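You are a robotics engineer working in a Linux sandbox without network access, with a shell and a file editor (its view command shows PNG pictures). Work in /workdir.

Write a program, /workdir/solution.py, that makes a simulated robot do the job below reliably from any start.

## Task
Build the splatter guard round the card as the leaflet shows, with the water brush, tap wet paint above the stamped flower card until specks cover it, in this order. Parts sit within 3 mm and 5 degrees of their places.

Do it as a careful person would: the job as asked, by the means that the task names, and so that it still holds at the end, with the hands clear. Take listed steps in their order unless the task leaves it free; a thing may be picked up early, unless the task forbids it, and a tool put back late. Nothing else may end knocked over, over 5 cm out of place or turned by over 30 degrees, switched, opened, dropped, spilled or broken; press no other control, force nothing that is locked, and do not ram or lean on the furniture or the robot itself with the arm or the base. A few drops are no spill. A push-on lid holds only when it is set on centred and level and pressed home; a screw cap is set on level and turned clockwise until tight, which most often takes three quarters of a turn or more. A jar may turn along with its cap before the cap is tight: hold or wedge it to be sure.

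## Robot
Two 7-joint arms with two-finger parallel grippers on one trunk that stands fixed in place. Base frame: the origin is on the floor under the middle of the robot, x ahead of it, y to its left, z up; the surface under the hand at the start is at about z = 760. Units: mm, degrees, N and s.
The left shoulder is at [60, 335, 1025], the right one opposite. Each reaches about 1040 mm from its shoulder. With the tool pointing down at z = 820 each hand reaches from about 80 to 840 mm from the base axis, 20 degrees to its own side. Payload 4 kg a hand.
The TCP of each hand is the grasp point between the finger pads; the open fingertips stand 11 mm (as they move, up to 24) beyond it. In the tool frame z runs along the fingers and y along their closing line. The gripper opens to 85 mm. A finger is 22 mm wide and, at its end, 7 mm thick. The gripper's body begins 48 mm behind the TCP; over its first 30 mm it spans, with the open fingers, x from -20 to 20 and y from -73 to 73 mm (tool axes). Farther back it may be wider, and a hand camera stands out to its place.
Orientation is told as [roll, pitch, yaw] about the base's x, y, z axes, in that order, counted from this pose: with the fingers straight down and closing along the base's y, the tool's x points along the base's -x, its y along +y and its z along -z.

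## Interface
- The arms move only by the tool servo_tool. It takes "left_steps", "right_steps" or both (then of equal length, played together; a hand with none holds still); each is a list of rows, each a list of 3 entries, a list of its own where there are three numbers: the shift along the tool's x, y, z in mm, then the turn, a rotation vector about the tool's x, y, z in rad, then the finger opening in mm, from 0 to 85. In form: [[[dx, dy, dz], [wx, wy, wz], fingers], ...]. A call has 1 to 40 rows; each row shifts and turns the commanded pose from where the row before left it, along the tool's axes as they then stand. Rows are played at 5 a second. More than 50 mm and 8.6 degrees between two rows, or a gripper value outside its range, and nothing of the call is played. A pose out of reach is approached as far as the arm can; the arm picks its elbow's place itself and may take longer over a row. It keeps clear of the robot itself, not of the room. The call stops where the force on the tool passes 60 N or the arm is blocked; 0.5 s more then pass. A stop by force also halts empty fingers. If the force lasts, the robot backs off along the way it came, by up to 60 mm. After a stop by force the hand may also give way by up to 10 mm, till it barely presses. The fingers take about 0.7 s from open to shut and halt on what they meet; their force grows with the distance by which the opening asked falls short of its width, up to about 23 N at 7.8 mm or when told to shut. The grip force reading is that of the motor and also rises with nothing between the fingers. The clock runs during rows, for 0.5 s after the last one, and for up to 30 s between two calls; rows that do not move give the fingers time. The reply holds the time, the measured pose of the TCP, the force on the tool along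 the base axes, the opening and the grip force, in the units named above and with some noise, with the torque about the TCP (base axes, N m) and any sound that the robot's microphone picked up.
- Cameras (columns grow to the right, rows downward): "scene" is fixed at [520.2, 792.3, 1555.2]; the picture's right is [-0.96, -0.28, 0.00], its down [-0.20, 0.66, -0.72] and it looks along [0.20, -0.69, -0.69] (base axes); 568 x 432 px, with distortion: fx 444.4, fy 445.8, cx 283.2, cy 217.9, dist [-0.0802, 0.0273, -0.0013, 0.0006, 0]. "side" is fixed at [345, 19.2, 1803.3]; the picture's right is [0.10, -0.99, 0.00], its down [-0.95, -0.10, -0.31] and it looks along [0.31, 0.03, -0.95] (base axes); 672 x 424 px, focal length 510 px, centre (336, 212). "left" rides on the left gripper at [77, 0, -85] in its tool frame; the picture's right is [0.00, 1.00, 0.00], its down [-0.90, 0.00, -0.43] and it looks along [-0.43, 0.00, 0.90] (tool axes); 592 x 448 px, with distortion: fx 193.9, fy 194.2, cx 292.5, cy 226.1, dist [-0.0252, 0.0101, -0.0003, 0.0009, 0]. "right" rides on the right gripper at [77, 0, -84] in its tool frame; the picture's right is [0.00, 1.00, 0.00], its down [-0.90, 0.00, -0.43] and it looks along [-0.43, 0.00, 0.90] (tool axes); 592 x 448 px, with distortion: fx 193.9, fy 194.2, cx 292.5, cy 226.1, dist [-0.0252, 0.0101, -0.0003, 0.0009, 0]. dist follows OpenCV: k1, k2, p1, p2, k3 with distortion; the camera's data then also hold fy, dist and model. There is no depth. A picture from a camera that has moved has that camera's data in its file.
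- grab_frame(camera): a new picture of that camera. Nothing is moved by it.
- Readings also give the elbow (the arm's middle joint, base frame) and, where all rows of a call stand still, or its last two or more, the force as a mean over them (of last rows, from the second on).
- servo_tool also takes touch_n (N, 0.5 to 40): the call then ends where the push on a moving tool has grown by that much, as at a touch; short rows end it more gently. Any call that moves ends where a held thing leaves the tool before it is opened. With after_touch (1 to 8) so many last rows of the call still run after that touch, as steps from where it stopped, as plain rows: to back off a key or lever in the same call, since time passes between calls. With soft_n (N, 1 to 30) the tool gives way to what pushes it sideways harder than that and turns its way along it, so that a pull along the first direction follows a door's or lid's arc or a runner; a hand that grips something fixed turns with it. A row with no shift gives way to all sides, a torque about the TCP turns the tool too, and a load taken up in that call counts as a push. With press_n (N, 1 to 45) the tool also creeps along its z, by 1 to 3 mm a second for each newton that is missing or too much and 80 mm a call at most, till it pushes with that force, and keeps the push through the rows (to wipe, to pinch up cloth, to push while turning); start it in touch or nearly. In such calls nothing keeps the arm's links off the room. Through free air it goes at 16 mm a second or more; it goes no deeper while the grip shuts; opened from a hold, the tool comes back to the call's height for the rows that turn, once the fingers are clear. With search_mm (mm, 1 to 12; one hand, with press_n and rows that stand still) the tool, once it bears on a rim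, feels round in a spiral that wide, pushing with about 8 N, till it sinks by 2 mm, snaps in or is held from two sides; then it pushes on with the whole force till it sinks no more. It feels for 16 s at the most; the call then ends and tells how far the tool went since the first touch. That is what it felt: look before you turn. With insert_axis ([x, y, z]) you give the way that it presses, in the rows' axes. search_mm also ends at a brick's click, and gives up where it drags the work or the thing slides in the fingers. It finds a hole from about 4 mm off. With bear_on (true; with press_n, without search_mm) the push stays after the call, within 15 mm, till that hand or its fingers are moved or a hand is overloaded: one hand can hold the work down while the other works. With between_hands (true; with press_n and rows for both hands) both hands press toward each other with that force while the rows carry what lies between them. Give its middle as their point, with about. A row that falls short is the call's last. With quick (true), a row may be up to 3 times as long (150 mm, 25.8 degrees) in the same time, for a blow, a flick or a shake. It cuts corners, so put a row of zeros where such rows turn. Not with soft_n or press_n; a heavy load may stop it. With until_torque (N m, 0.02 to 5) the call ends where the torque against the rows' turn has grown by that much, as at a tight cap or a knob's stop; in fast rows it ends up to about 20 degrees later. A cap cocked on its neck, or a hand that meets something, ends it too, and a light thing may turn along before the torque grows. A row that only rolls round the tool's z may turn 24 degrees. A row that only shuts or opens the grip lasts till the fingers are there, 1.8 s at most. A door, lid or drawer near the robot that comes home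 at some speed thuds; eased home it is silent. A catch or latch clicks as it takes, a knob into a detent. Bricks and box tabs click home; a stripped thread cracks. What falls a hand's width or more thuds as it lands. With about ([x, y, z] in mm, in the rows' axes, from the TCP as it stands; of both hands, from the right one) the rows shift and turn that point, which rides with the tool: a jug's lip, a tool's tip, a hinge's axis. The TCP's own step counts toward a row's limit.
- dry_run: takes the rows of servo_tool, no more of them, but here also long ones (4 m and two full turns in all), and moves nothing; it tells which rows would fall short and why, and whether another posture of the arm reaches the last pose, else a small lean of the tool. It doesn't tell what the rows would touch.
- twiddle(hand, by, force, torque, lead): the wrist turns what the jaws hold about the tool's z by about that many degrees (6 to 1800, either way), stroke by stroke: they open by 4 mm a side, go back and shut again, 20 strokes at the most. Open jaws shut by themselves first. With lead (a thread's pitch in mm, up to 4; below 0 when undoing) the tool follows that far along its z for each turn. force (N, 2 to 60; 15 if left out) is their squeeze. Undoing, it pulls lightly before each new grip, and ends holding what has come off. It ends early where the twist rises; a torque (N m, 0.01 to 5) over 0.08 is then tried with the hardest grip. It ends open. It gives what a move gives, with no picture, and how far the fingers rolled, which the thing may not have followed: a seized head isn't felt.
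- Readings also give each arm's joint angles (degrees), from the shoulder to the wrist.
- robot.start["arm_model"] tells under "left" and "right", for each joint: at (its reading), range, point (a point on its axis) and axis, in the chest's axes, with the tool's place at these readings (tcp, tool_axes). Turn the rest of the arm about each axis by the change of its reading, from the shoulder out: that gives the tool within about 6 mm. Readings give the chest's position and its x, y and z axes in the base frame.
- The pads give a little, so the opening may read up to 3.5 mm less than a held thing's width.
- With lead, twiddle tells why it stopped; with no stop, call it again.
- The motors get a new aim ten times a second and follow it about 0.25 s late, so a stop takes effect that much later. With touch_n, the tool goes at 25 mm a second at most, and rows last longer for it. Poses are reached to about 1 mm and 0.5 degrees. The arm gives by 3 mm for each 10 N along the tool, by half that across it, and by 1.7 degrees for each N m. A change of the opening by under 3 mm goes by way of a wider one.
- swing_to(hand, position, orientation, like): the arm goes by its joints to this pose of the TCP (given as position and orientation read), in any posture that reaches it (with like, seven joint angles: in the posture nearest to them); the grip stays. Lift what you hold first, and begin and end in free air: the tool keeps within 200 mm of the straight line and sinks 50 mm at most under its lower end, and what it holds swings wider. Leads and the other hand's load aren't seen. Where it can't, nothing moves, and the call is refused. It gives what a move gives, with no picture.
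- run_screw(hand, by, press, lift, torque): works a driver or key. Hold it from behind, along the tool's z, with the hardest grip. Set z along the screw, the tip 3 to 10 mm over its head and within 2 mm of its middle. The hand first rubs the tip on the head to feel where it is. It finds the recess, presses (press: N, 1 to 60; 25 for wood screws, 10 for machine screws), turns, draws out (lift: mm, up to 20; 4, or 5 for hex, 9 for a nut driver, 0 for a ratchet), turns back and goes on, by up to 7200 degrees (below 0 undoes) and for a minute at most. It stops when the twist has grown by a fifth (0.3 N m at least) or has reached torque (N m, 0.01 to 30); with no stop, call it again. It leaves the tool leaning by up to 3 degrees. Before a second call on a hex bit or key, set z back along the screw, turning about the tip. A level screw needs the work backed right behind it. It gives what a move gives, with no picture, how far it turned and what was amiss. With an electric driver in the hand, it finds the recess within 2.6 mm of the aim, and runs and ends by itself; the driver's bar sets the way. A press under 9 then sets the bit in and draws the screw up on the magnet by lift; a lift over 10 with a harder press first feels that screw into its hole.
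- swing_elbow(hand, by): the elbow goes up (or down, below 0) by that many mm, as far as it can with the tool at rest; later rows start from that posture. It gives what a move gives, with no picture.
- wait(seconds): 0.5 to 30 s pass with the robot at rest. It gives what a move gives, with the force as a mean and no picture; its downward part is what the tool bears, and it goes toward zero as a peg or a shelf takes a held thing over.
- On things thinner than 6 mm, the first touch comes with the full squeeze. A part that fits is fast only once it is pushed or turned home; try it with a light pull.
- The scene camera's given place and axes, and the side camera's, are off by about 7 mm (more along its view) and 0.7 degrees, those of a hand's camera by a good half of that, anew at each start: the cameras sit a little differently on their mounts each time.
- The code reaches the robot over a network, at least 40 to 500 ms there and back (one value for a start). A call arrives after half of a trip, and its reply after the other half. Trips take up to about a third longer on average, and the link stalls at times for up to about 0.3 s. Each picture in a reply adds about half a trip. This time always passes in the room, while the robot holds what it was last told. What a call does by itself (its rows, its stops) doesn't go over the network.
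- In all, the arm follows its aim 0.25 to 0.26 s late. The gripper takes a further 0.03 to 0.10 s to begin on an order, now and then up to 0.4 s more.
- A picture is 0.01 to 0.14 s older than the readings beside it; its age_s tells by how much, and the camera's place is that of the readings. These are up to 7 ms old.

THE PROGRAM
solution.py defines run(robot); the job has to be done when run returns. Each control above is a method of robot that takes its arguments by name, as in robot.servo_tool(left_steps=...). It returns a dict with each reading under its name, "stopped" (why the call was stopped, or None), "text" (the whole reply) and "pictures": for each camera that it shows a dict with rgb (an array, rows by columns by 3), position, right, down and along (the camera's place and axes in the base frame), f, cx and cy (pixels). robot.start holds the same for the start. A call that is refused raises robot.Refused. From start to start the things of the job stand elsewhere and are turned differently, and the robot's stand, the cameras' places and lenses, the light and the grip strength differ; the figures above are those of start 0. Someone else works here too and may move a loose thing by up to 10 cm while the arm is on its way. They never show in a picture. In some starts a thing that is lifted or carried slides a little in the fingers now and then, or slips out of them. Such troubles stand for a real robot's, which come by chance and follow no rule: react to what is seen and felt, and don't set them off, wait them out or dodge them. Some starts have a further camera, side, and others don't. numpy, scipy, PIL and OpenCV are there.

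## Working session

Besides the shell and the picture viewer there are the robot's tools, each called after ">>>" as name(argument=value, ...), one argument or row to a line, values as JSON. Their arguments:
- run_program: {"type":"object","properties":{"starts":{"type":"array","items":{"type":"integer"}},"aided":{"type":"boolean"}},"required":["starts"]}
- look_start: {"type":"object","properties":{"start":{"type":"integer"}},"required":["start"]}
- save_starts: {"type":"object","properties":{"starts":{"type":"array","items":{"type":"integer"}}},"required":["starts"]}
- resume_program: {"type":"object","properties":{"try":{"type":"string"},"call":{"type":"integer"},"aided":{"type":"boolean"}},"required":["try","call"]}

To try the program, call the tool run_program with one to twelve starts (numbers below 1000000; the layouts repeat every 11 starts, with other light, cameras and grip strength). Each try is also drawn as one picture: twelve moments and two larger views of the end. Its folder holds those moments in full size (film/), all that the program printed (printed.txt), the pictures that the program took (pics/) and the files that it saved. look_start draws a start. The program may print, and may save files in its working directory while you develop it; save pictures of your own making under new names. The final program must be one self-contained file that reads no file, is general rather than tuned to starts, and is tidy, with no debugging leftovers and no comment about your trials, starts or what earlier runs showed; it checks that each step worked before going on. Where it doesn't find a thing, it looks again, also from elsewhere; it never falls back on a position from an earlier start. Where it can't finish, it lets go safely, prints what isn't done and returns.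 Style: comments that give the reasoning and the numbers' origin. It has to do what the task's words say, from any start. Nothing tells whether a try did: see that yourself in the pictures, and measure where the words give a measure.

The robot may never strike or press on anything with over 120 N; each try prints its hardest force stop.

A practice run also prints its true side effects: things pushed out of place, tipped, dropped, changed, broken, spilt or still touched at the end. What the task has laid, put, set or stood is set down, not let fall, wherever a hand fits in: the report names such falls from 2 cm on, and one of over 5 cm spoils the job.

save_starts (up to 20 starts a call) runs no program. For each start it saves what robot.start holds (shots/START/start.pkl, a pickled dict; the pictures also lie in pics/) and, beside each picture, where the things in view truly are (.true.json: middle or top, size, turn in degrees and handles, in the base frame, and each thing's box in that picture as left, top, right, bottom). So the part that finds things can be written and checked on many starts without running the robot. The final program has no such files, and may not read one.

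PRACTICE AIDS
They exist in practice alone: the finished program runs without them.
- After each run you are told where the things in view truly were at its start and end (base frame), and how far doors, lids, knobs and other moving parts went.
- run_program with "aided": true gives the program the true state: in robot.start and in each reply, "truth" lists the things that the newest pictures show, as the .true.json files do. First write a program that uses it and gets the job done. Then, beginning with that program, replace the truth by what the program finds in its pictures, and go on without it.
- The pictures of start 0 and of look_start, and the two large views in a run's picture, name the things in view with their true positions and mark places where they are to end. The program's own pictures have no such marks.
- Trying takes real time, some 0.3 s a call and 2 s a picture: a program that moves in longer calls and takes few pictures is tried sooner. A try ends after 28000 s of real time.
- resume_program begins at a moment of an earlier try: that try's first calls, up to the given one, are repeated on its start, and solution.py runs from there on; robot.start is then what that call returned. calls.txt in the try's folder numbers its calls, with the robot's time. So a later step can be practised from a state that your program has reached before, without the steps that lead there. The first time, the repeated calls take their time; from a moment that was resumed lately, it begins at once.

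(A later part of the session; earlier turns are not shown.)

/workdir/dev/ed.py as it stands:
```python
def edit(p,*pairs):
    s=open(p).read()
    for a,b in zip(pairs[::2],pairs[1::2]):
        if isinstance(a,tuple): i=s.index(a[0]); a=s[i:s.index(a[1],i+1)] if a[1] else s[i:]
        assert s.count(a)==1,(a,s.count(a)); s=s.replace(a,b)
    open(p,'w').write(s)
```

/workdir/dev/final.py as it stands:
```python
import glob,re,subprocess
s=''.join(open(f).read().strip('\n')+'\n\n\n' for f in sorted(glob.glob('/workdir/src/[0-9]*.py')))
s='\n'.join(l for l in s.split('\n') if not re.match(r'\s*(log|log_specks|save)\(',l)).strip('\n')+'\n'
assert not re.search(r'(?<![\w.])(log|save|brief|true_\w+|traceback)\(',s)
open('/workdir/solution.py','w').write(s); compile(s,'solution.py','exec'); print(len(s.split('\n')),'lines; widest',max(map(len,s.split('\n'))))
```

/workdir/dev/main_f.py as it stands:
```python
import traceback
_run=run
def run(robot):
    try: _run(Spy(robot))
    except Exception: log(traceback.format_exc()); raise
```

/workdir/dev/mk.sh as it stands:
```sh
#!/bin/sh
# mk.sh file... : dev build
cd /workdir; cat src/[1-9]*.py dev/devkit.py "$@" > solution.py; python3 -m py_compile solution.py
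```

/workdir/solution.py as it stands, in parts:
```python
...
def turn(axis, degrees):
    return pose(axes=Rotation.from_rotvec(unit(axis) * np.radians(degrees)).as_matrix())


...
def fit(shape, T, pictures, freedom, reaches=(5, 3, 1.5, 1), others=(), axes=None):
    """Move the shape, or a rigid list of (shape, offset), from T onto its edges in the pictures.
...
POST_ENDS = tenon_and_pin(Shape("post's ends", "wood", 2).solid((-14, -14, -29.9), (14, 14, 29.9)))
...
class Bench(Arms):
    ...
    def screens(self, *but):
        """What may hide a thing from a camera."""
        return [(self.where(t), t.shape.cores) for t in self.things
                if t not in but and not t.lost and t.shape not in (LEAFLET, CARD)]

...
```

>>> run_program(
  starts=[121,122,124,126,128,130],
  aided=true,
)

```text
start 121: the program crashed; ended at 49 s after 31 calls; force stops 0; side effects: none; picture: runs/064_start121/film.png
truly, at the start (base frame, mm): grooved post middle [617.0, -103.0, 812.0], turned -90.0 degrees; long guard panel middle [691.0, 15.0, 805.0], turned 0.0 degrees; grooved post middle [618.0, -248.0, 801.0], turned -38.0 degrees; long guard panel middle [691.0, -23.0, 805.0], turned 0.0 degrees; short guard panel middle [687.0, -61.0, 798.0], turned 0.0 degrees; wooden guard brace middle [687.0, -150.0, 774.0], turned 0.0 degrees; wooden tapping rod middle [687.0, -186.0, 786.0], turned -90.0 degrees; water brush middle [710.0, 116.0, 770.0], turned 90.0 degrees; stamped flower card middle [743.0, 279.0, 763.0], its own corners [[635.0, 322.0, 763.0], [636.0, 233.0, 763.0], [852.0, 235.0, 763.0], [851.0, 324.0, 763.0]], 100% lying open; water brush head middle [640.0, 116.0, 770.0], turned 90.0 degrees; small project board middle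 [687.0, -85.0, 773.0], turned -90.0 degrees
truly, at the end (base frame, mm): grooved post middle [617.0, -103.0, 812.0], turned -90.0 degrees; long guard panel middle [691.0, 15.0, 805.0], turned 0.0 degrees; grooved post middle [618.0, -248.0, 801.0], turned -38.0 degrees; long guard panel middle [691.0, -23.0, 805.0], turned 0.0 degrees; short guard panel middle [687.0, -61.0, 798.0], turned 0.0 degrees; wooden guard brace middle [687.0, -150.0, 774.0], turned 0.0 degrees; wooden tapping rod middle [687.0, -186.0, 786.0], turned -90.0 degrees; water brush middle [710.0, 116.0, 770.0], turned 90.0 degrees; stamped flower card middle [743.0, 279.0, 763.0], its own corners [[635.0, 322.0, 763.0], [636.0, 233.0, 763.0], [852.0, 235.0, 763.0], [851.0, 324.0, 763.0]], 100% lying open; small project board middle [687.0, -85.0, 773.0], turned -90.0 degrees; cutting mat middle [801.0, 350.0, 761.0], turned -90.0 degrees; paper towel middle [875.0, -180.0, 760.0], its own corners [[821.0, -119.0, 760.0], [810.0, -228.0, 760.0], [929.0, -241.0, 760.0], [940.0, -132.0, 760.0]], 100% lying open; sponge middle [845.0, -325.0, 776.0]; porcelain palette middle [720.0, 535.0, 771.0], turned -55.0 degrees; green guard rail middle [876.0, 279.0, 770.0], turned -90.0 degrees; water brush head middle [640.0, 116.0, 770.0], turned 90.0 degrees
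truly, parts that move: water brush tuft turns from 0 (shut) to 65 (open) degrees: 0 at the start, 0 to 0 on the way, 0 at the end
Traceback (most recent call last):
  File "solution.py", line 2219, in run
    try: _run(Spy(robot))
         ~~~~^^^^^^^^^^^^
  File "solution.py", line 2141, in run
    steps[0][1]()
    ~~~~~~~~~~~^^
  File "solution.py", line 1729, in survey
    found(shape, relief, self.slots(shape))
    ~~~~~^^^^^^^^^^^^^^^^^^^^^^^^^^^^^^^^^^
  File "solution.py", line 1713, in found
    return self.add(shape, self.find(shape, middle, relief, guesses))
                           ~~~~~~~~~^^^^^^^^^^^^^^^^^^^^^^^^^^^^^^^^
  File "solution.py", line 1658, in find
    best = self.search(shape, relief, guesses) if relief else (0, None)
           ~~~~~~~~~~~^^^^^^^^^^^^^^^^^^^^^^^^
  File "solution.py", line 1649, in search
    T = max((T, T @ turn(X, 180)), key=lambda U: fit(POST_ENDS, U, relief.pictures, [0.3] * 6, (1.5, 1), screens)[1]
  File "solution.py", line 1649, in <lambda>
    T = max((T, T @ turn(X, 180)), key=lambda U: fit(POST_ENDS, U, relief.pictures, [0.3] * 6, (1.5, 1), screens)[1]
                                                                                                         ^^^^^^^
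NameError: name 'screens' is not defined

start 122: the program crashed; ended at 48 s after 31 calls; force stops 0; side effects: none; picture: runs/064_start122/film.png
truly, at the start (base frame, mm): grooved post middle [741.0, -101.0, 774.0], turned -85.0 degrees; long guard panel middle [596.0, 8.0, 805.0], turned 0.0 degrees; grooved post middle [607.0, -244.0, 801.0], turned 145.0 degrees; long guard panel middle [595.0, -30.0, 805.0], turned 0.0 degrees; short guard panel middle [591.0, -68.0, 798.0], turned 0.0 degrees; wooden guard brace middle [591.0, -158.0, 774.0], turned 0.0 degrees; wooden tapping rod middle [591.0, -193.0, 786.0], turned -90.0 degrees; water brush middle [610.0, 116.0, 770.0], turned 90.0 degrees; stamped flower card middle [643.0, 278.0, 763.0], its own corners [[535.0, 322.0, 763.0], [536.0, 233.0, 763.0], [752.0, 235.0, 763.0], [751.0, 323.0, 763.0]], 100% lying open; water brush head middle [540.0, 116.0, 770.0], turned 90.0 degrees; small project board middle [591.0, -92.0, 773.0], turned -90.0 degrees; cutting mat middle [701.0, 350.0, 761.0], turned -90.0 degrees; green guard rail middle [776.0, 279.0, 770.0], turned -90.0 degrees; splatter guard leaflet middle [884.0, 360.0, 902.0], turned -90.0 degrees; porcelain palette middle [620.0, 535.0, 771.0], turned -55.0 degrees
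truly, at the end (base frame, mm): grooved post middle [741.0, -101.0, 774.0], turned -85.0 degrees; long guard panel middle [596.0, 8.0, 805.0], turned 0.0 degrees; grooved post middle [607.0, -244.0, 801.0], turned 145.0 degrees; long guard panel middle [595.0, -30.0, 805.0], turned 0.0 degrees; short guard panel middle [591.0, -68.0, 798.0], turned 0.0 degrees; wooden guard brace middle [591.0, -158.0, 774.0], turned 0.0 degrees; wooden tapping rod middle [591.0, -193.0, 786.0], turned -90.0 degrees; water brush middle [610.0, 116.0, 770.0], turned 90.0 degrees; stamped flower card middle [643.0, 278.0, 763.0], its own corners [[535.0, 322.0, 763.0], [536.0, 233.0, 763.0], [752.0, 235.0, 763.0], [751.0, 323.0, 763.0]], 100% lying open; small project board middle [591.0, -92.0, 773.0], turned -90.0 degrees; cutting mat middle [701.0, 350.0, 761.0], turned -90.0 degrees; paper towel middle [775.0, -180.0, 760.0], its own corners [[721.0, -119.0, 760.0], [710.0, -229.0, 760.0], [829.0, -241.0, 760.0], [840.0, -132.0, 760.0]], 100% lying open; sponge middle [745.0, -325.0, 776.0]; porcelain palette middle [620.0, 535.0, 771.0], turned -55.0 degrees; green guard rail middle [776.0, 279.0, 770.0], turned -90.0 degrees; water brush head middle [540.0, 116.0, 770.0], turned 90.0 degrees
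truly, parts that move: water brush tuft turns from 0 (shut) to 65 (open) degrees: 0 at the start, 0 to 0 on the way, 0 at the end
Traceback (most recent call last):
  File "solution.py", line 2219, in run
    try: _run(Spy(robot))
         ~~~~^^^^^^^^^^^^
  File "solution.py", line 2141, in run
    steps[0][1]()
    ~~~~~~~~~~~^^
  File "solution.py", line 1729, in survey
    found(shape, relief, self.slots(shape))
    ~~~~~^^^^^^^^^^^^^^^^^^^^^^^^^^^^^^^^^^
  File "solution.py", line 1713, in found
    return self.add(shape, self.find(shape, middle, relief, guesses))
                           ~~~~~~~~~^^^^^^^^^^^^^^^^^^^^^^^^^^^^^^^^
  File "solution.py", line 1658, in find
    best = self.search(shape, relief, guesses) if relief else (0, None)
           ~~~~~~~~~~~^^^^^^^^^^^^^^^^^^^^^^^^
  File "solution.py", line 1649, in search
    T = max((T, T @ turn(X, 180)), key=lambda U: fit(POST_ENDS, U, relief.pictures, [0.3] * 6, (1.5, 1), screens)[1]
  File "solution.py", line 1649, in <lambda>
    T = max((T, T @ turn(X, 180)), key=lambda U: fit(POST_ENDS, U, relief.pictures, [0.3] * 6, (1.5, 1), screens)[1]
                                                                                                         ^^^^^^^
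NameError: name 'screens' is not defined

start 124: the program crashed; ended at 62 s after 32 calls; force stops 0; side effects: none; picture: runs/064_start124/film.png
truly, at the start (base frame, mm): grooved post middle [653.0, -344.0, 801.0], turned 88.0 degrees; long guard panel middle [591.0, -85.0, 805.0], turned 0.0 degrees; grooved post middle [608.0, -352.0, 801.0], turned -80.0 degrees; long guard panel middle [591.0, -123.0, 805.0], turned 0.0 degrees; short guard panel middle [587.0, -161.0, 798.0], turned 0.0 degrees; wooden guard brace middle [587.0, -250.0, 774.0], turned 0.0 degrees; wooden tapping rod middle [587.0, -286.0, 786.0], turned -90.0 degrees; water brush middle [610.0, 16.0, 770.0], turned 90.0 degrees; stamped flower card middle [643.0, 179.0, 763.0], its own corners [[535.0, 222.0, 763.0], [536.0, 133.0, 763.0], [752.0, 135.0, 763.0], [751.0, 224.0, 763.0]], 100% lying open; small project board middle [587.0, -185.0, 773.0], turned -90.0 degrees; water brush head middle [540.0, 16.0, 770.0], turned 90.0 degrees; sponge middle [745.0, -425.0, 776.0]; paper towel middle [775.0, -280.0, 760.0], its own corners [[721.0, -219.0, 760.0], [710.0, -328.0, 760.0], [829.0, -341.0, 760.0], [840.0, -232.0, 760.0]], 100% lying open; water jug middle [890.0, -410.0, 832.0], turned -30.0 degrees; rinse jar middle [800.0, -150.0, 801.0], turned -90.0 degrees; cutting mat middle [701.0, 250.0, 761.0], turned -90.0 degrees
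truly, at the end (base frame, mm): grooved post middle [653.0, -344.0, 801.0], turned 88.0 degrees; long guard panel middle [591.0, -85.0, 805.0], turned 0.0 degrees; grooved post middle [608.0, -352.0, 801.0], turned -80.0 degrees; long guard panel middle [591.0, -123.0, 805.0], turned 0.0 degrees; short guard panel middle [587.0, -161.0, 798.0], turned 0.0 degrees; wooden guard brace middle [587.0, -250.0, 774.0], turned 0.0 degrees; wooden tapping rod middle [587.0, -286.0, 786.0], turned -90.0 degrees; water brush middle [610.0, 16.0, 770.0], turned 90.0 degrees; stamped flower card middle [643.0, 179.0, 763.0], its own corners [[535.0, 222.0, 763.0], [536.0, 133.0, 763.0], [752.0, 135.0, 763.0], [751.0, 224.0, 763.0]], 100% lying open; small project board middle [587.0, -185.0, 773.0], turned -90.0 degrees; cutting mat middle [701.0, 250.0, 761.0], turned -90.0 degrees; paper towel middle [775.0, -280.0, 760.0], its own corners [[721.0, -219.0, 760.0], [710.0, -328.0, 760.0], [829.0, -341.0, 760.0], [840.0, -232.0, 760.0]], 100% lying open; sponge middle [745.0, -425.0, 776.0]; porcelain palette middle [620.0, 435.0, 771.0], turned -55.0 degrees; green guard rail middle [776.0, 179.0, 770.0], turned -90.0 degrees; water brush head middle [540.0, 16.0, 770.0], turned 90.0 degrees
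truly, parts that move: water brush tuft turns from 0 (shut) to 65 (open) degrees: 0 at the start, 0 to 0 on the way, 0 at the end
Traceback (most recent call last):
  File "solution.py", line 2219, in run
    try: _run(Spy(robot))
         ~~~~^^^^^^^^^^^^
  File "solution.py", line 2141, in run
    steps[0][1]()
    ~~~~~~~~~~~^^
  File "solution.py", line 1729, in survey
    found(shape, relief, self.slots(shape))
    ~~~~~^^^^^^^^^^^^^^^^^^^^^^^^^^^^^^^^^^
  File "solution.py", line 1713, in found
    return self.add(shape, self.find(shape, middle, relief, guesses))
                           ~~~~~~~~~^^^^^^^^^^^^^^^^^^^^^^^^^^^^^^^^
  File "solution.py", line 1658, in find
    best = self.search(shape, relief, guesses) if relief else (0, None)
           ~~~~~~~~~~~^^^^^^^^^^^^^^^^^^^^^^^^
  File "solution.py", line 1649, in search
    T = max((T, T @ turn(X, 180)), key=lambda U: fit(POST_ENDS, U, relief.pictures, [0.3] * 6, (1.5, 1), screens)[1]
  File "solution.py", line 1649, in <lambda>
    T = max((T, T @ turn(X, 180)), key=lambda U: fit(POST_ENDS, U, relief.pictures, [0.3] * 6, (1.5, 1), screens)[1]
                                                                                                         ^^^^^^^
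NameError: name 'screens' is not defined

start 126: the program crashed; ended at 53 s after 31 calls; force stops 0; side effects: none; picture: runs/064_start126/film.png
truly, at the start (base frame, mm): grooved post middle [562.0, -167.0, 810.0], turned 177.0 degrees; long guard panel middle [591.0, -35.0, 805.0], turned 0.0 degrees; grooved post middle [663.0, -213.0, 796.0], turned -179.0 degrees; long guard panel middle [591.0, -73.0, 805.0], turned 0.0 degrees; short guard panel middle [587.0, -111.0, 798.0], turned 0.0 degrees; wooden guard brace middle [551.0, -308.0, 765.0], turned 176.0 degrees; wooden tapping rod middle [587.0, -235.0, 786.0], turned -90.0 degrees; water brush middle [610.0, 66.0, 770.0], turned 90.0 degrees; stamped flower card middle [643.0, 228.0, 763.0], its own corners [[535.0, 272.0, 763.0], [536.0, 183.0, 763.0], [752.0, 185.0, 763.0], [751.0, 273.0, 763.0]], 100% lying open; water brush head middle [540.0, 66.0, 770.0], turned 90.0 degrees; small project board middle [587.0, -135.0, 773.0], turned -90.0 degrees; sponge middle [745.0, -375.0, 776.0]; paper towel middle [775.0, -230.0, 760.0], its own corners [[721.0, -169.0, 760.0], [710.0, -279.0, 760.0], [829.0, -291.0, 760.0], [840.0, -182.0, 760.0]], 100% lying open; cutting mat middle [701.0, 300.0, 761.0], turned -90.0 degrees; rinse jar middle [800.0, -100.0, 801.0], turned -90.0 degrees
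truly, at the end (base frame, mm): grooved post middle [562.0, -167.0, 810.0], turned 177.0 degrees; long guard panel middle [591.0, -35.0, 805.0], turned 0.0 degrees; grooved post middle [663.0, -213.0, 796.0], turned -179.0 degrees; long guard panel middle [591.0, -73.0, 805.0], turned 0.0 degrees; short guard panel middle [587.0, -111.0, 798.0], turned 0.0 degrees; wooden guard brace middle [551.0, -308.0, 765.0], turned 176.0 degrees; wooden tapping rod middle [587.0, -235.0, 786.0], turned -90.0 degrees; water brush middle [610.0, 66.0, 770.0], turned 90.0 degrees; stamped flower card middle [643.0, 228.0, 763.0], its own corners [[535.0, 272.0, 763.0], [536.0, 183.0, 763.0], [752.0, 185.0, 763.0], [751.0, 273.0, 763.0]], 100% lying open; small project board middle [587.0, -135.0, 773.0], turned -90.0 degrees; cutting mat middle [701.0, 300.0, 761.0], turned -90.0 degrees; paper towel middle [775.0, -230.0, 760.0], its own corners [[721.0, -169.0, 760.0], [710.0, -279.0, 760.0], [829.0, -291.0, 760.0], [840.0, -182.0, 760.0]], 100% lying open; sponge middle [745.0, -375.0, 776.0]; green guard rail middle [776.0, 229.0, 770.0], turned -90.0 degrees; porcelain palette middle [620.0, 485.0, 771.0], turned -55.0 degrees; water brush head middle [540.0, 66.0, 770.0], turned 90.0 degrees
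truly, parts that move: water brush tuft turns from 0 (shut) to 65 (open) degrees: 0 at the start, 0 to 0 on the way, 0 at the end
Traceback (most recent call last):
  File "solution.py", line 2219, in run
    try: _run(Spy(robot))
         ~~~~^^^^^^^^^^^^
  File "solution.py", line 2141, in run
    steps[0][1]()
    ~~~~~~~~~~~^^
  File "solution.py", line 1729, in survey
    found(shape, relief, self.slots(shape))
    ~~~~~^^^^^^^^^^^^^^^^^^^^^^^^^^^^^^^^^^
  File "solution.py", line 1713, in found
    return self.add(shape, self.find(shape, middle, relief, guesses))
                           ~~~~~~~~~^^^^^^^^^^^^^^^^^^^^^^^^^^^^^^^^
  File "solution.py", line 1658, in find
    best = self.search(shape, relief, guesses) if relief else (0, None)
           ~~~~~~~~~~~^^^^^^^^^^^^^^^^^^^^^^^^
  File "solution.py", line 1649, in search
    T = max((T, T @ turn(X, 180)), key=lambda U: fit(POST_ENDS, U, relief.pictures, [0.3] * 6, (1.5, 1), screens)[1]
  File "solution.py", line 1649, in <lambda>
    T = max((T, T @ turn(X, 180)), key=lambda U: fit(POST_ENDS, U, relief.pictures, [0.3] * 6, (1.5, 1), screens)[1]
                                                                                                         ^^^^^^^
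NameError: name 'screens' is not defined

start 128: the program crashed; ended at 46 s after 31 calls; force stops 0; side effects: none; picture: runs/064_start128/film.png
truly, at the start (base frame, mm): grooved post middle [561.0, -348.0, 801.0], turned -150.0 degrees; long guard panel middle [641.0, -85.0, 805.0], turned 0.0 degrees; grooved post middle [708.0, -336.0, 801.0], turned -3.0 degrees; long guard panel middle [641.0, -123.0, 805.0], turned 0.0 degrees; short guard panel middle [637.0, -161.0, 798.0], turned 0.0 degrees; wooden guard brace middle [637.0, -250.0, 774.0], turned 0.0 degrees; wooden tapping rod middle [637.0, -286.0, 786.0], turned -90.0 degrees; water brush middle [660.0, 16.0, 770.0], turned 90.0 degrees; stamped flower card middle [693.0, 178.0, 763.0], its own corners [[585.0, 222.0, 763.0], [586.0, 133.0, 763.0], [802.0, 135.0, 763.0], [801.0, 223.0, 763.0]], 100% lying open; water brush head middle [590.0, 16.0, 770.0], turned 90.0 degrees; small project board middle [637.0, -185.0, 773.0], turned -90.0 degrees
truly, at the end (base frame, mm): grooved post middle [561.0, -348.0, 801.0], turned -150.0 degrees; long guard panel middle [641.0, -85.0, 805.0], turned 0.0 degrees; grooved post middle [708.0, -336.0, 801.0], turned -3.0 degrees; long guard panel middle [641.0, -123.0, 805.0], turned 0.0 degrees; short guard panel middle [637.0, -161.0, 798.0], turned 0.0 degrees; wooden guard brace middle [637.0, -250.0, 774.0], turned 0.0 degrees; wooden tapping rod middle [637.0, -286.0, 786.0], turned -90.0 degrees; water brush middle [660.0, 16.0, 770.0], turned 90.0 degrees; stamped flower card middle [693.0, 178.0, 763.0], its own corners [[585.0, 222.0, 763.0], [586.0, 133.0, 763.0], [802.0, 135.0, 763.0], [801.0, 223.0, 763.0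]], 100% lying open; small project board middle [637.0, -185.0, 773.0], turned -90.0 degrees; cutting mat middle [751.0, 250.0, 761.0], turned -90.0 degrees; sponge middle [795.0, -425.0, 776.0]; paper towel middle [825.0, -280.0, 760.0], its own corners [[771.0, -219.0, 760.0], [760.0, -329.0, 760.0], [879.0, -341.0, 760.0], [890.0, -232.0, 760.0]], 100% lying open; water brush head middle [590.0, 16.0, 770.0], turned 90.0 degrees; green guard rail middle [826.0, 179.0, 770.0], turned -90.0 degrees; porcelain palette middle [670.0, 435.0, 771.0], turned -55.0 degrees
truly, parts that move: water brush tuft turns from 0 (shut) to 65 (open) degrees: 0 at the start, 0 to 0 on the way, 0 at the end
Traceback (most recent call last):
  File "solution.py", line 2219, in run
    try: _run(Spy(robot))
         ~~~~^^^^^^^^^^^^
  File "solution.py", line 2141, in run
    steps[0][1]()
    ~~~~~~~~~~~^^
  File "solution.py", line 1729, in survey
    found(shape, relief, self.slots(shape))
    ~~~~~^^^^^^^^^^^^^^^^^^^^^^^^^^^^^^^^^^
  File "solution.py", line 1713, in found
    return self.add(shape, self.find(shape, middle, relief, guesses))
                           ~~~~~~~~~^^^^^^^^^^^^^^^^^^^^^^^^^^^^^^^^
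  File "solution.py", line 1658, in find
    best = self.search(shape, relief, guesses) if relief else (0, None)
           ~~~~~~~~~~~^^^^^^^^^^^^^^^^^^^^^^^^
  File "solution.py", line 1649, in search
    T = max((T, T @ turn(X, 180)), key=lambda U: fit(POST_ENDS, U, relief.pictures, [0.3] * 6, (1.5, 1), screens)[1]
  File "solution.py", line 1649, in <lambda>
    T = max((T, T @ turn(X, 180)), key=lambda U: fit(POST_ENDS, U, relief.pictures, [0.3] * 6, (1.5, 1), screens)[1]
                                                                                                         ^^^^^^^
NameError: name 'screens' is not defined

start 130: the program crashed; ended at 52 s after 32 calls; force stops 0; side effects: none; picture: runs/064_start130/film.png
truly, at the start (base frame, mm): grooved post middle [622.0, -355.0, 801.0], turned -130.0 degrees; long guard panel middle [586.0, -103.0, 805.0], turned 0.0 degrees; grooved post middle [558.0, -364.0, 801.0], turned -77.0 degrees; long guard panel middle [586.0, -141.0, 805.0], turned 0.0 degrees; short guard panel middle [582.0, -179.0, 798.0], turned 0.0 degrees; wooden guard brace middle [583.0, -268.0, 774.0], turned 0.0 degrees; wooden tapping rod middle [583.0, -303.0, 786.0], turned -90.0 degrees; water brush middle [610.0, 16.0, 770.0], turned 90.0 degrees; stamped flower card middle [643.0, 179.0, 763.0], its own corners [[535.0, 222.0, 763.0], [536.0, 133.0, 763.0], [752.0, 135.0, 763.0], [751.0, 224.0, 763.0]], 100% lying open; water brush head middle [540.0, 16.0, 770.0], turned 90.0 degrees; small project board middle [582.0, -203.0, 773.0], turned -90.0 degrees; sponge middle [745.0, -425.0, 776.0]; cutting mat middle [701.0, 250.0, 761.0], turned -90.0 degrees; green guard rail middle [776.0,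 179.0, 770.0], turned -90.0 degrees; paper towel middle [775.0, -280.0, 760.0], its own corners [[721.0, -219.0, 760.0], [710.0, -328.0, 760.0], [829.0, -341.0, 760.0], [840.0, -232.0, 760.0]], 100% lying open
truly, at the end (base frame, mm): grooved post middle [622.0, -355.0, 801.0], turned -130.0 degrees; long guard panel middle [586.0, -103.0, 805.0], turned 0.0 degrees; grooved post middle [558.0, -364.0, 801.0], turned -77.0 degrees; long guard panel middle [586.0, -141.0, 805.0], turned 0.0 degrees; short guard panel middle [582.0, -179.0, 798.0], turned 0.0 degrees; wooden guard brace middle [583.0, -268.0, 774.0], turned 0.0 degrees; wooden tapping rod middle [583.0, -303.0, 786.0], turned -90.0 degrees; water brush middle [610.0, 16.0, 770.0], turned 90.0 degrees; stamped flower card middle [643.0, 179.0, 763.0], its own corners [[535.0, 222.0, 763.0], [536.0, 133.0, 763.0], [752.0, 135.0, 763.0], [751.0, 224.0, 763.0]], 100% lying open; small project board middle [582.0, -203.0, 773.0], turned -90.0 degrees; cutting mat middle [701.0, 250.0, 761.0], turned -90.0 degrees; paper towel middle [775.0, -280.0, 760.0], its own corners [[721.0, -219.0, 760.0], [710.0, -328.0, 760.0], [829.0, -341.0, 760.0], [840.0, -232.0, 760.0]], 100% lying open; sponge middle [745.0, -425.0, 776.0]; porcelain palette middle [620.0, 435.0, 771.0], turned -55.0 degrees; green guard rail middle [776.0, 179.0, 770.0], turned -90.0 degrees; rinse jar middle [800.0, -150.0, 801.0], turned -90.0 degrees
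truly, parts that move: water brush tuft turns from 0 (shut) to 65 (open) degrees: 0 at the start, 0 to 0 on the way, 0 at the end
Traceback (most recent call last):
  File "solution.py", line 2219, in run
    try: _run(Spy(robot))
         ~~~~^^^^^^^^^^^^
  File "solution.py", line 2141, in run
    steps[0][1]()
    ~~~~~~~~~~~^^
  File "solution.py", line 1729, in survey
    found(shape, relief, self.slots(shape))
    ~~~~~^^^^^^^^^^^^^^^^^^^^^^^^^^^^^^^^^^
  File "solution.py", line 1713, in found
    return self.add(shape, self.find(shape, middle, relief, guesses))
                           ~~~~~~~~~^^^^^^^^^^^^^^^^^^^^^^^^^^^^^^^^
  File "solution.py", line 1658, in find
    best = self.search(shape, relief, guesses) if relief else (0, None)
           ~~~~~~~~~~~^^^^^^^^^^^^^^^^^^^^^^^^
  File "solution.py", line 1649, in search
    T = max((T, T @ turn(X, 180)), key=lambda U: fit(POST_ENDS, U, relief.pictures, [0.3] * 6, (1.5, 1), screens)[1]
  File "solution.py", line 1649, in <lambda>
    T = max((T, T @ turn(X, 180)), key=lambda U: fit(POST_ENDS, U, relief.pictures, [0.3] * 6, (1.5, 1), screens)[1]
                                                                                                         ^^^^^^^
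NameError: name 'screens' is not defined
```

```bash
cd /workdir; cat > dev/lint.py <<'E'
import dis,builtins,types,re,sys,ast,collections
src=open('/workdir/solution.py').read()
code=compile(src,'solution.py','exec')
tree=ast.parse(src)
def walk(c):
    yield c
    for k in c.co_consts:
        if isinstance(k,types.CodeType): yield from walk(k)
stored={i.argval for c in walk(code) for i in dis.get_instructions(c) if i.opname=='STORE_GLOBAL' or (c is code and i.opname=='STORE_NAME')}
loaded=collections.Counter()
for c in walk(code):
    own={i.argval for i in dis.get_instructions(c) if i.opname=='STORE_NAME'}
    for i in dis.get_instructions(c):
        if i.opname in('LOAD_GLOBAL','LOAD_NAME'):
            loaded[i.argval]+=1
            if i.argval not in stored|own and not hasattr(builtins,i.argval) and i.argval!='__name__': print('UNDEFINED',i.argval,c.co_name,i.positions.lineno)
print('unused globals',[n for n in stored if not loaded[n] and n not in('run','__doc__')])
attrs_st={n.attr for n in ast.walk(tree) if isinstance(n,ast.Attribute) and isinstance(n.ctx,ast.Store)}
meths={f.name for n in ast.walk(tree) if isinstance(n,ast.ClassDef) for f in n.body if isinstance(f,ast.FunctionDef)}
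attrs_ld={n.attr for n in ast.walk(tree) if isinstance(n,ast.Attribute) and isinstance(n.ctx,ast.Load)}
print('unused attrs',[a for a in attrs_st|meths if a not in attrs_ld and not a.startswith('__')])
print('unknown self attrs',{n.attr for n in ast.walk(tree) if isinstance(n,ast.Attribute) and isinstance(n.value,ast.Name) and n.value.id=='self'}-attrs_st-meths)
for f in ast.walk(tree):
    if isinstance(f,ast.FunctionDef):
        st={n.id for n in ast.walk(f) if isinstance(n,ast.Name) and isinstance(n.ctx,ast.Store)}|{a.arg for a in f.args.args}
        ld={n.id for n in ast.walk(f) if isinstance(n,ast.Name) and isinstance(n.ctx,ast.Load)}
        u=st-ld-{'_','self'}
        if u: print('unused local',f.name,u)
# arity of self.method(...) and of plain functions
sig={f.name:(f,1) for n in ast.walk(tree) if isinstance(n,ast.ClassDef) for f in n.body if isinstance(f,ast.FunctionDef) and not f.decorator_list}
top={f.name:(f,0) for f in tree.body if isinstance(f,ast.FunctionDef)}
for n in ast.walk(tree):
    if isinstance(n,ast.Call) and not any(isinstance(a,ast.Starred) for a in n.args) and all(k.arg for k in n.keywords):
        e=sig.get(n.func.attr) if isinstance(n.func,ast.Attribute) and isinstance(n.func.value,ast.Name) and n.func.value.id=='self' else top.get(n.func.id) if isinstance(n.func,ast.Name) else None
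        if e:
            f,k=e; names=[a.arg for a in f.args.args][k:]; need=names[:len(names)-len(f.args.defaults)]
            if (len(n.args)>len(names) and not f.args.vararg) or set(need[len(n.args):])-{w.arg for w in n.keywords} or (not f.args.kwarg and {w.arg for w in n.keywords}-set(names)-{a.arg for a in f.args.kwonlyargs}): print('ARITY',f.name,n.lineno)
E
python3 - <<'E'
exec(open('dev/ed.py').read())
edit('src/70_survey.py',"""            T = max((T, T @ turn(X, 180)), key=lambda U: fit(POST_ENDS, U, relief.pictures, [0.3] * 6, (1.5, 1), screens)[1]
                    + 0.3 * (U[2, 2] > 0.95))""","""            T = max((T, T @ turn(X, 180)), key=lambda U: 0.3 * (U[2, 2] > 0.95)
                    + fit(POST_ENDS, U, relief.pictures, [0.3] * 6, (1.5, 1), self.screens())[1])""")
E
python3 dev/final.py; python3 dev/lint.py; for d in runs/064*/; do grep "^search" $d/log.txt | awk '{printf "%s ", $0; print ""}' | sed 's/\[.*//;s/search //' | tr '\n' ';'; echo; done
```

```text
2124 lines; widest 164
unused globals []
unused attrs []
unknown self attrs {'HEADINGS'}
rail 0.85 ;card 1.0 ;palette 0.87 ;brush 0.9 ;board 0.65 ;jar 0.81 ;long panel 0.82 ;long panel 0.77 ;short panel 0.84 ;rod 0.79 ;brace 0.78 ;post 0.84 ;
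rail 0.89 ;card 1.0 ;palette 0.85 ;brush 0.94 ;board 0.73 ;jar 0.93 ;long panel 0.86 ;long panel 0.88 ;short panel 0.89 ;rod 0.82 ;brace 0.88 ;post 0.93 ;
rail 0.83 ;card 0.99 ;palette 0.8 ;brush 0.88 ;board 0.73 ;jar 0.91 ;long panel 0.84 ;long panel 0.78 ;short panel 0.9 ;rod 0.82 ;brace 0.9 ;post 0.95 ;
rail 0.82 ;card 0.99 ;palette 0.82 ;brush 0.96 ;board 0.72 ;jar 0.92 ;long panel 0.84 ;long panel 0.78 ;short panel 0.89 ;rod 0.74 ;brace 0.91 ;post 0.91 ;
rail 0.9 ;card 0.99 ;palette 0.87 ;brush 0.88 ;board 0.71 ;jar 0.9 ;long panel 0.82 ;long panel 0.74 ;short panel 0.88 ;rod 0.85 ;brace 0.89 ;post 0.93 ;
rail 0.83 ;card 0.99 ;palette 0.82 ;brush 0.91 ;board 0.69 ;jar 0.95 ;long panel 0.86 ;long panel 0.84 ;short panel 0.85 ;rod 0.81 ;brace 0.88 ;post 0.96 ;
```

```bash
cd /workdir; dev/mk.sh dev/main_f.py; python3 dev/lint.py | grep -v unused; rm -rf runs/064*; df -h . | tail -1; (while true; do free -m | awk 'NR==2{print $3}'; sleep 20; done > /tmp/mem.txt 2>&1 &)
```

```text
unknown self attrs {'HEADINGS'}
/dev/vda        252G  3.8G   78G   5% /
```

>>> run_program(
  starts=[121,122,124,126,128,130],
  aided=true,
)

```text
start 121: the program ran to its end; ended at 1342 s after 634 calls; force stops 0; side effects: none; picture: runs/065_start121/film.png
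truly, at the start (base frame, mm): grooved post middle [617.0, -103.0, 812.0], turned -90.0 degrees; long guard panel middle [691.0, 15.0, 805.0], turned 0.0 degrees; grooved post middle [618.0, -248.0, 801.0], turned -38.0 degrees; long guard panel middle [691.0, -23.0, 805.0], turned 0.0 degrees; short guard panel middle [687.0, -61.0, 798.0], turned 0.0 degrees; wooden guard brace middle [687.0, -150.0, 774.0], turned 0.0 degrees; wooden tapping rod middle [687.0, -186.0, 786.0], turned -90.0 degrees; water brush middle [710.0, 116.0, 770.0], turned 90.0 degrees; stamped flower card middle [743.0, 279.0, 763.0], its own corners [[635.0, 322.0, 763.0], [636.0, 233.0, 763.0], [852.0, 235.0, 763.0], [851.0, 324.0, 763.0]], 100% lying open; water brush head middle [640.0, 116.0, 770.0], turned 90.0 degrees; small project board middle [687.0, -85.0, 773.0], turned -90.0 degrees
truly, at the end (base frame, mm): grooved post middle [883.0, 359.0, 808.0], turned -1.0 degrees; long guard panel middle [760.0, 362.0, 800.0], turned -2.0 degrees; grooved post middle [877.0, 199.0, 808.0], turned -1.0 degrees; long guard panel middle [766.0, 202.0, 799.0], turned -2.0 degrees; short guard panel middle [880.0, 278.0, 806.0], turned 88.0 degrees; wooden guard brace middle [880.0, 279.0, 842.0], turned 88.0 degrees; wooden tapping rod middle [700.0, 284.0, 832.0], turned 34.0 degrees; water brush middle [709.0, 115.0, 770.0], turned 89.0 degrees; stamped flower card middle [743.0, 279.0, 763.0], its own corners [[635.0, 322.0, 763.0], [636.0, 233.0, 763.0], [852.0, 235.0, 763.0], [851.0, 324.0, 763.0]], 100% lying open; water brush head middle [639.0, 116.0, 770.0], turned 89.0 degrees; cutting mat middle [801.0, 350.0, 761.0], turned -90.0 degrees; green guard rail middle [880.0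, 279.0, 770.0], turned -92.0 degrees; rinse jar middle [900.0, -50.0, 801.0], turned -90.0 degrees; brush cover middle [956.0, 94.0, 771.0], turned 20.0 degrees; small project board middle [687.0, -85.0, 773.0], turned -90.0 degrees; splatter guard leaflet middle [984.0, 360.0, 902.0], turned -90.0 degrees
truly, parts that move: water brush tuft turns from 0 (shut) to 65 (open) degrees: 0 at the start, 0 to 0.2 on the way, -0 at the end; heat tool switch slides from 0 (shut) to 8 (open) mm: 0 at the start, 0 to 0 on the way, 0 at the end
Done: finding the things.
Done: building the guard.
Not done in full: some of the card still has few specks.
Done: spattering the card.
Mishap: the long panel does not sit right.
Mishap: no hand can get at the rod.
Mishap: the rod sticks.
Done: the last check of the guard.

start 122: the program ran to its end; ended at 1318 s after 623 calls; force stops 0; side effects: none; picture: runs/065_start122/film.png
truly, at the start (base frame, mm): grooved post middle [741.0, -101.0, 774.0], turned -85.0 degrees; long guard panel middle [596.0, 8.0, 805.0], turned 0.0 degrees; grooved post middle [607.0, -244.0, 801.0], turned 145.0 degrees; long guard panel middle [595.0, -30.0, 805.0], turned 0.0 degrees; short guard panel middle [591.0, -68.0, 798.0], turned 0.0 degrees; wooden guard brace middle [591.0, -158.0, 774.0], turned 0.0 degrees; wooden tapping rod middle [591.0, -193.0, 786.0], turned -90.0 degrees; water brush middle [610.0, 116.0, 770.0], turned 90.0 degrees; stamped flower card middle [643.0, 278.0, 763.0], its own corners [[535.0, 322.0, 763.0], [536.0, 233.0, 763.0], [752.0, 235.0, 763.0], [751.0, 323.0, 763.0]], 100% lying open; water brush head middle [540.0, 116.0, 770.0], turned 90.0 degrees; small project board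 middle [591.0, -92.0, 773.0], turned -90.0 degrees; cutting mat middle [701.0, 350.0, 761.0], turned -90.0 degrees; green guard rail middle [776.0, 279.0, 770.0], turned -90.0 degrees; splatter guard leaflet middle [884.0, 360.0, 902.0], turned -90.0 degrees; porcelain palette middle [620.0, 535.0, 771.0], turned -55.0 degrees
truly, at the end (base frame, mm): grooved post middle [777.0, 359.0, 808.0], turned -90.0 degrees; long guard panel middle [666.0, 359.0, 799.0], turned 0.0 degrees; grooved post middle [777.0, 199.0, 808.0], turned -180.0 degrees; long guard panel middle [666.0, 198.0, 799.0], turned 0.0 degrees; short guard panel middle [777.0, 279.0, 806.0], turned 90.0 degrees; wooden guard brace middle [776.0, 279.0, 842.0], turned 90.0 degrees; wooden tapping rod middle [597.0, 278.0, 823.0], turned 1.0 degrees; water brush middle [610.0, 113.0, 770.0], turned 90.0 degrees; stamped flower card middle [643.0, 278.0, 763.0], its own corners [[535.0, 322.0, 763.0], [536.0, 233.0, 763.0], [752.0, 235.0, 763.0], [751.0, 324.0, 763.0]], 100% lying open; water brush head middle [541.0, 112.0, 770.0], turned 90.0 degrees; cutting mat middle [701.0, 350.0, 761.0], turned -90.0 degrees; green guard rail middle [777.0, 279.0, 770.0], turned -90.0 degrees; rinse jar middle [800.0, -50.0, 801.0], turned -90.0 degrees; brush cover middle [856.0, 94.0, 771.0], turned 20.0 degrees; small project board middle [591.0, -92.0, 773.0], turned -90.0 degrees; splatter guard leaflet middle [884.0, 360.0, 902.0], turned -90.0 degrees
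truly, parts that move: water brush tuft turns from 0 (shut) to 65 (open) degrees: 0 at the start, 0 to 0.2 on the way, 0.2 at the end; heat tool switch slides from 0 (shut) to 8 (open) mm: 0 at the start, 0 to 0 on the way, 0 at the end; spare water brush tuft turns from 0 (shut) to 65 (open) degrees: 0 at the start, 0 to 0 on the way, 0 at the end
Done: finding the things.
Done: building the guard.
Done: spattering the card.
Mishap: no hand can get at the rod.
Mishap: no hand can get at the rod.
Done: the last check of the guard.

start 124: the program ran to its end; ended at 1130 s after 505 calls; force stops 0; side effects: none; picture: runs/065_start124/film.png
truly, at the start (base frame, mm): grooved post middle [653.0, -344.0, 801.0], turned 88.0 degrees; long guard panel middle [591.0, -85.0, 805.0], turned 0.0 degrees; grooved post middle [608.0, -352.0, 801.0], turned -80.0 degrees; long guard panel middle [591.0, -123.0, 805.0], turned 0.0 degrees; short guard panel middle [587.0, -161.0, 798.0], turned 0.0 degrees; wooden guard brace middle [587.0, -250.0, 774.0], turned 0.0 degrees; wooden tapping rod middle [587.0, -286.0, 786.0], turned -90.0 degrees; water brush middle [610.0, 16.0, 770.0], turned 90.0 degrees; stamped flower card middle [643.0, 179.0, 763.0], its own corners [[535.0, 222.0, 763.0], [536.0, 133.0, 763.0], [752.0, 135.0, 763.0], [751.0, 224.0, 763.0]], 100% lying open; small project board middle [587.0, -185.0, 773.0], turned -90.0 degrees; water brush head middle [540.0, 16.0, 770.0], turned 90.0 degrees; sponge middle [745.0, -425.0, 776.0]; paper towel middle [775.0, -280.0, 760.0], its own corners [[721.0, -219.0, 760.0], [710.0, -328.0, 760.0], [829.0, -341.0, 760.0], [840.0, -232.0, 760.0]], 100% lying open; water jug middle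 [890.0, -410.0, 832.0], turned -30.0 degrees; rinse jar middle [800.0, -150.0, 801.0], turned -90.0 degrees; cutting mat middle [701.0, 250.0, 761.0], turned -90.0 degrees
truly, at the end (base frame, mm): grooved post middle [776.0, 259.0, 808.0], turned -90.0 degrees; long guard panel middle [665.0, 258.0, 799.0], turned 0.0 degrees; grooved post middle [776.0, 99.0, 808.0], turned 1.0 degrees; long guard panel middle [665.0, 98.0, 799.0], turned 0.0 degrees; short guard panel middle [776.0, 179.0, 806.0], turned 90.0 degrees; wooden guard brace middle [776.0, 179.0, 842.0], turned 90.0 degrees; wooden tapping rod middle [596.0, 178.0, 823.0], turned 180.0 degrees; water brush middle [610.0, 17.0, 770.0], turned -90.0 degrees; stamped flower card middle [643.0, 179.0, 763.0], its own corners [[535.0, 222.0, 763.0], [536.0, 133.0, 763.0], [752.0, 135.0, 763.0], [751.0, 224.0, 763.0]], 100% lying open; water brush head middle [541.0, 17.0, 770.0], turned -90.0 degrees; cutting mat middle [701.0, 250.0, 761.0], turned -90.0 degrees; water brush tuft middle [509.0, 17.0, 769.0], turned to 0.3 degrees (shut 0.0, open 65.0); green guard rail middle [776.0, 179.0, 770.0], turned -90.0 degrees; rinse jar middle [800.0, -150.0, 801.0], turned -90.0 degrees; brush cover middle [856.0, -6.0, 771.0], turned 20.0 degrees; small project board middle [587.0, -186.0, 773.0], turned -90.0 degrees
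truly, parts that move: water brush tuft turns from 0 (shut) to 65 (open) degrees: 0 at the start, -0.1 to 0.3 on the way, 0.3 at the end; spare water brush tuft turns from 0 (shut) to 65 (open) degrees: 0 at the start, 0 to 0 on the way, 0 at the end; black lamp head turns from 0 (shut) to 35 (open) degrees: -0 at the start, -0 to -0 on the way, -0 at the end
Done: finding the things.
Done: building the guard.
Not done in full: some of the card still has few specks.
Done: spattering the card.
Done: the last check of the guard.

start 126: the program ran to its end; ended at 1199 s after 566 calls; force stops 0; side effects: none; picture: runs/065_start126/film.png
truly, at the start (base frame, mm): grooved post middle [562.0, -167.0, 810.0], turned 177.0 degrees; long guard panel middle [591.0, -35.0, 805.0], turned 0.0 degrees; grooved post middle [663.0, -213.0, 796.0], turned -179.0 degrees; long guard panel middle [591.0, -73.0, 805.0], turned 0.0 degrees; short guard panel middle [587.0, -111.0, 798.0], turned 0.0 degrees; wooden guard brace middle [551.0, -308.0, 765.0], turned 176.0 degrees; wooden tapping rod middle [587.0, -235.0, 786.0], turned -90.0 degrees; water brush middle [610.0, 66.0, 770.0], turned 90.0 degrees; stamped flower card middle [643.0, 228.0, 763.0], its own corners [[535.0, 272.0, 763.0], [536.0, 183.0, 763.0], [752.0, 185.0, 763.0], [751.0, 273.0, 763.0]], 100% lying open; water brush head middle [540.0, 66.0, 770.0], turned 90.0 degrees; small project board middle [587.0, -135.0, 773.0], turned -90.0 degrees; sponge middle [745.0, -375.0, 776.0]; paper towel middle [775.0, -230.0, 760.0], its own corners [[721.0, -169.0, 760.0], [710.0, -279.0, 760.0], [829.0, -291.0, 760.0], [840.0, -182.0, 760.0]], 100% lying open; cutting mat middle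 [701.0, 300.0, 761.0], turned -90.0 degrees; rinse jar middle [800.0, -100.0, 801.0], turned -90.0 degrees
truly, at the end (base frame, mm): grooved post middle [778.0, 309.0, 808.0], turned -90.0 degrees; long guard panel middle [666.0, 309.0, 799.0], turned 0.0 degrees; grooved post middle [776.0, 149.0, 808.0], turned 1.0 degrees; long guard panel middle [666.0, 149.0, 799.0], turned 0.0 degrees; short guard panel middle [777.0, 229.0, 806.0], turned 89.0 degrees; wooden guard brace middle [777.0, 228.0, 842.0], turned -90.0 degrees; wooden tapping rod middle [596.0, 230.0, 823.0], turned 0.0 degrees; water brush middle [612.0, 66.0, 770.0], turned -90.0 degrees; stamped flower card middle [643.0, 228.0, 763.0], its own corners [[535.0, 272.0, 763.0], [536.0, 183.0, 763.0], [752.0, 185.0, 763.0], [751.0, 274.0, 763.0]], 100% lying open; water brush head middle [542.0, 67.0, 770.0], turned -90.0 degrees; cutting mat middle [701.0, 300.0, 761.0], turned -90.0 degrees; water brush tuft middle [511.0, 67.0, 769.0], turned to 0.4 degrees (shut 0.0, open 65.0); green guard rail middle [777.0, 229.0, 770.0], turned -90.0 degrees; rinse jar middle [800.0, -100.0, 801.0], turned -90.0 degrees; brush cover middle [856.0, 44.0, 771.0], turned 20.0 degrees; small project board middle [587.0, -135.0, 773.0], turned -90.0 degrees
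truly, parts that move: water brush tuft turns from 0 (shut) to 65 (open) degrees: 0 at the start, -0.1 to 0.4 on the way, 0.4 at the end; heat tool switch slides from 0 (shut) to 8 (open) mm: 0 at the start, 0 to 0 on the way, 0 at the end; white lamp head turns from 0 (shut) to 35 (open) degrees: -0 at the start, -0 to -0 on the way, -0 at the end
Done: finding the things.
Mishap: the short panel has shifted, so the grasp is to be chosen anew.
Done: building the guard.
Mishap: the right hand was stopped: stopped in row 5 (right hand): the held thing left the tool; the commanded pose is now the measured one.
Not done in full: some of the card still has few specks.
Done: spattering the card.
Done: the last check of the guard.

start 128: the program ran to its end; ended at 822 s after 400 calls; force stops 0; side effects: none; picture: runs/065_start128/film.png
truly, at the start (base frame, mm): grooved post middle [561.0, -348.0, 801.0], turned -150.0 degrees; long guard panel middle [641.0, -85.0, 805.0], turned 0.0 degrees; grooved post middle [708.0, -336.0, 801.0], turned -3.0 degrees; long guard panel middle [641.0, -123.0, 805.0], turned 0.0 degrees; short guard panel middle [637.0, -161.0, 798.0], turned 0.0 degrees; wooden guard brace middle [637.0, -250.0, 774.0], turned 0.0 degrees; wooden tapping rod middle [637.0, -286.0, 786.0], turned -90.0 degrees; water brush middle [660.0, 16.0, 770.0], turned 90.0 degrees; stamped flower card middle [693.0, 178.0, 763.0], its own corners [[585.0, 222.0, 763.0], [586.0, 133.0, 763.0], [802.0, 135.0, 763.0], [801.0, 223.0, 763.0]], 100% lying open; water brush head middle [590.0, 16.0, 770.0], turned 90.0 degrees; small project board middle [637.0, -185.0, 773.0], turned -90.0 degrees
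truly, at the end (base frame, mm): grooved post middle [826.0, 99.0, 808.0], turned -90.0 degrees; long guard panel middle [716.0, 259.0, 799.0], turned 0.0 degrees; grooved post middle [826.0, 259.0, 808.0], turned 180.0 degrees; long guard panel middle [716.0, 99.0, 799.0], turned 0.0 degrees; short guard panel middle [826.0, 180.0, 806.0], turned 90.0 degrees; wooden guard brace middle [826.0, 179.0, 842.0], turned 90.0 degrees; wooden tapping rod middle [647.0, 179.0, 823.0], turned 180.0 degrees; water brush middle [660.0, 16.0, 770.0], turned -91.0 degrees; stamped flower card middle [693.0, 178.0, 763.0], its own corners [[585.0, 222.0, 763.0], [586.0, 133.0, 763.0], [802.0, 135.0, 763.0], [801.0, 224.0, 763.0]], 100% lying open; water brush head middle [590.0, 17.0, 770.0], turned -91.0 degrees; cutting mat middle [751.0, 250.0, 761.0], turned -90.0 degrees; water brush tuft middle [559.0, 17.0, 770.0], turned to 0.2 degrees (shut 0.0, open 65.0); green guard rail middle [826.0, 179.0, 770.0], turned -90.0 degrees; rinse jar middle [850.0, -150.0, 801.0], turned -90.0 degrees; brush cover middle [906.0, -6.0, 771.0], turned 20.0 degrees; small project board middle [637.0, -185.0, 773.0], turned -90.0 degrees
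truly, parts that move: water brush tuft turns from 0 (shut) to 65 (open) degrees: 0 at the start, 0 to 0.2 on the way, 0.2 at the end; spare water brush tuft turns from 0 (shut) to 65 (open) degrees: 0 at the start, 0 to 0 on the way, 0 at the end
Done: finding the things.
Done: building the guard.
Done: spattering the card.
Done: the last check of the guard.

start 130: the program ran to its end; ended at 1084 s after 574 calls; force stops 0; side effects: none; picture: runs/065_start130/film.png
truly, at the start (base frame, mm): grooved post middle [622.0, -355.0, 801.0], turned -130.0 degrees; long guard panel middle [586.0, -103.0, 805.0], turned 0.0 degrees; grooved post middle [558.0, -364.0, 801.0], turned -77.0 degrees; long guard panel middle [586.0, -141.0, 805.0], turned 0.0 degrees; short guard panel middle [582.0, -179.0, 798.0], turned 0.0 degrees; wooden guard brace middle [583.0, -268.0, 774.0], turned 0.0 degrees; wooden tapping rod middle [583.0, -303.0, 786.0], turned -90.0 degrees; water brush middle [610.0, 16.0, 770.0], turned 90.0 degrees; stamped flower card middle [643.0, 179.0, 763.0], its own corners [[535.0, 222.0, 763.0], [536.0, 133.0, 763.0], [752.0, 135.0, 763.0], [751.0, 224.0, 763.0]], 100% lying open; water brush head middle [540.0, 16.0, 770.0], turned 90.0 degrees; small project board middle [582.0, -203.0, 773.0], turned -90.0 degrees; sponge middle [745.0, -425.0, 776.0]; cutting mat middle [701.0, 250.0, 761.0], turned -90.0 degrees; green guard rail middle [776.0, 179.0, 770.0], turned -90.0 degrees; paper towel middle [775.0, -280.0, 760.0], its own corners [[721.0, -219.0, 760.0], [710.0, -328.0, 760.0], [829.0, -341.0, 760.0], [840.0, -232.0, 760.0]], 100% lying open
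truly, at the end (base frame, mm): grooved post middle [776.0, 259.0, 808.0], turned 0.0 degrees; long guard panel middle [665.0, 259.0, 799.0], turned 0.0 degrees; grooved post middle [776.0, 99.0, 808.0], turned 0.0 degrees; long guard panel middle [665.0, 99.0, 799.0], turned 0.0 degrees; short guard panel middle [776.0, 179.0, 806.0], turned 90.0 degrees; wooden guard brace middle [776.0, 179.0, 842.0], turned 90.0 degrees; wooden tapping rod middle [596.0, 179.0, 823.0], turned 180.0 degrees; water brush middle [611.0, 15.0, 770.0], turned 90.0 degrees; stamped flower card middle [643.0, 179.0, 763.0], its own corners [[535.0, 222.0, 763.0], [536.0, 133.0, 763.0], [752.0, 135.0, 763.0], [751.0, 224.0, 763.0]], 100% lying open; water brush head middle [541.0, 15.0, 770.0], turned 89.0 degrees; cutting mat middle [701.0, 250.0, 761.0], turned -90.0 degrees; green guard rail middle [776.0, 179.0, 770.0], turned -90.0 degrees; rinse jar middle [800.0, -150.0, 801.0], turned -90.0 degrees; brush cover middle [856.0, -6.0, 771.0], turned 20.0 degrees; small project board middle [582.0, -203.0, 773.0], turned -90.0 degrees; splatter guard leaflet middle [884.0, 260.0, 902.0], turned -90.0 degrees
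truly, parts that move: water brush tuft turns from 0 (shut) to 65 (open) degrees: 0 at the start, 0 to 0.3 on the way, 0.2 at the end; black lamp head turns from 0 (shut) to 35 (open) degrees: -0 at the start, -0 to -0 on the way, -0 at the end
Done: finding the things.
Mishap: the left arm does not reach.
Done: building the guard.
Mishap: the right hand was stopped: stopped in row 4 (right hand): the held thing left the tool; the commanded pose is now the measured one.
Mishap: the right hand was stopped: stopped in row 4 (right hand): the held thing left the tool; the commanded pose is now the measured one.
Not done in full: some of the card still has few specks.
Done: spattering the card.
Done: the last check of the guard.
```

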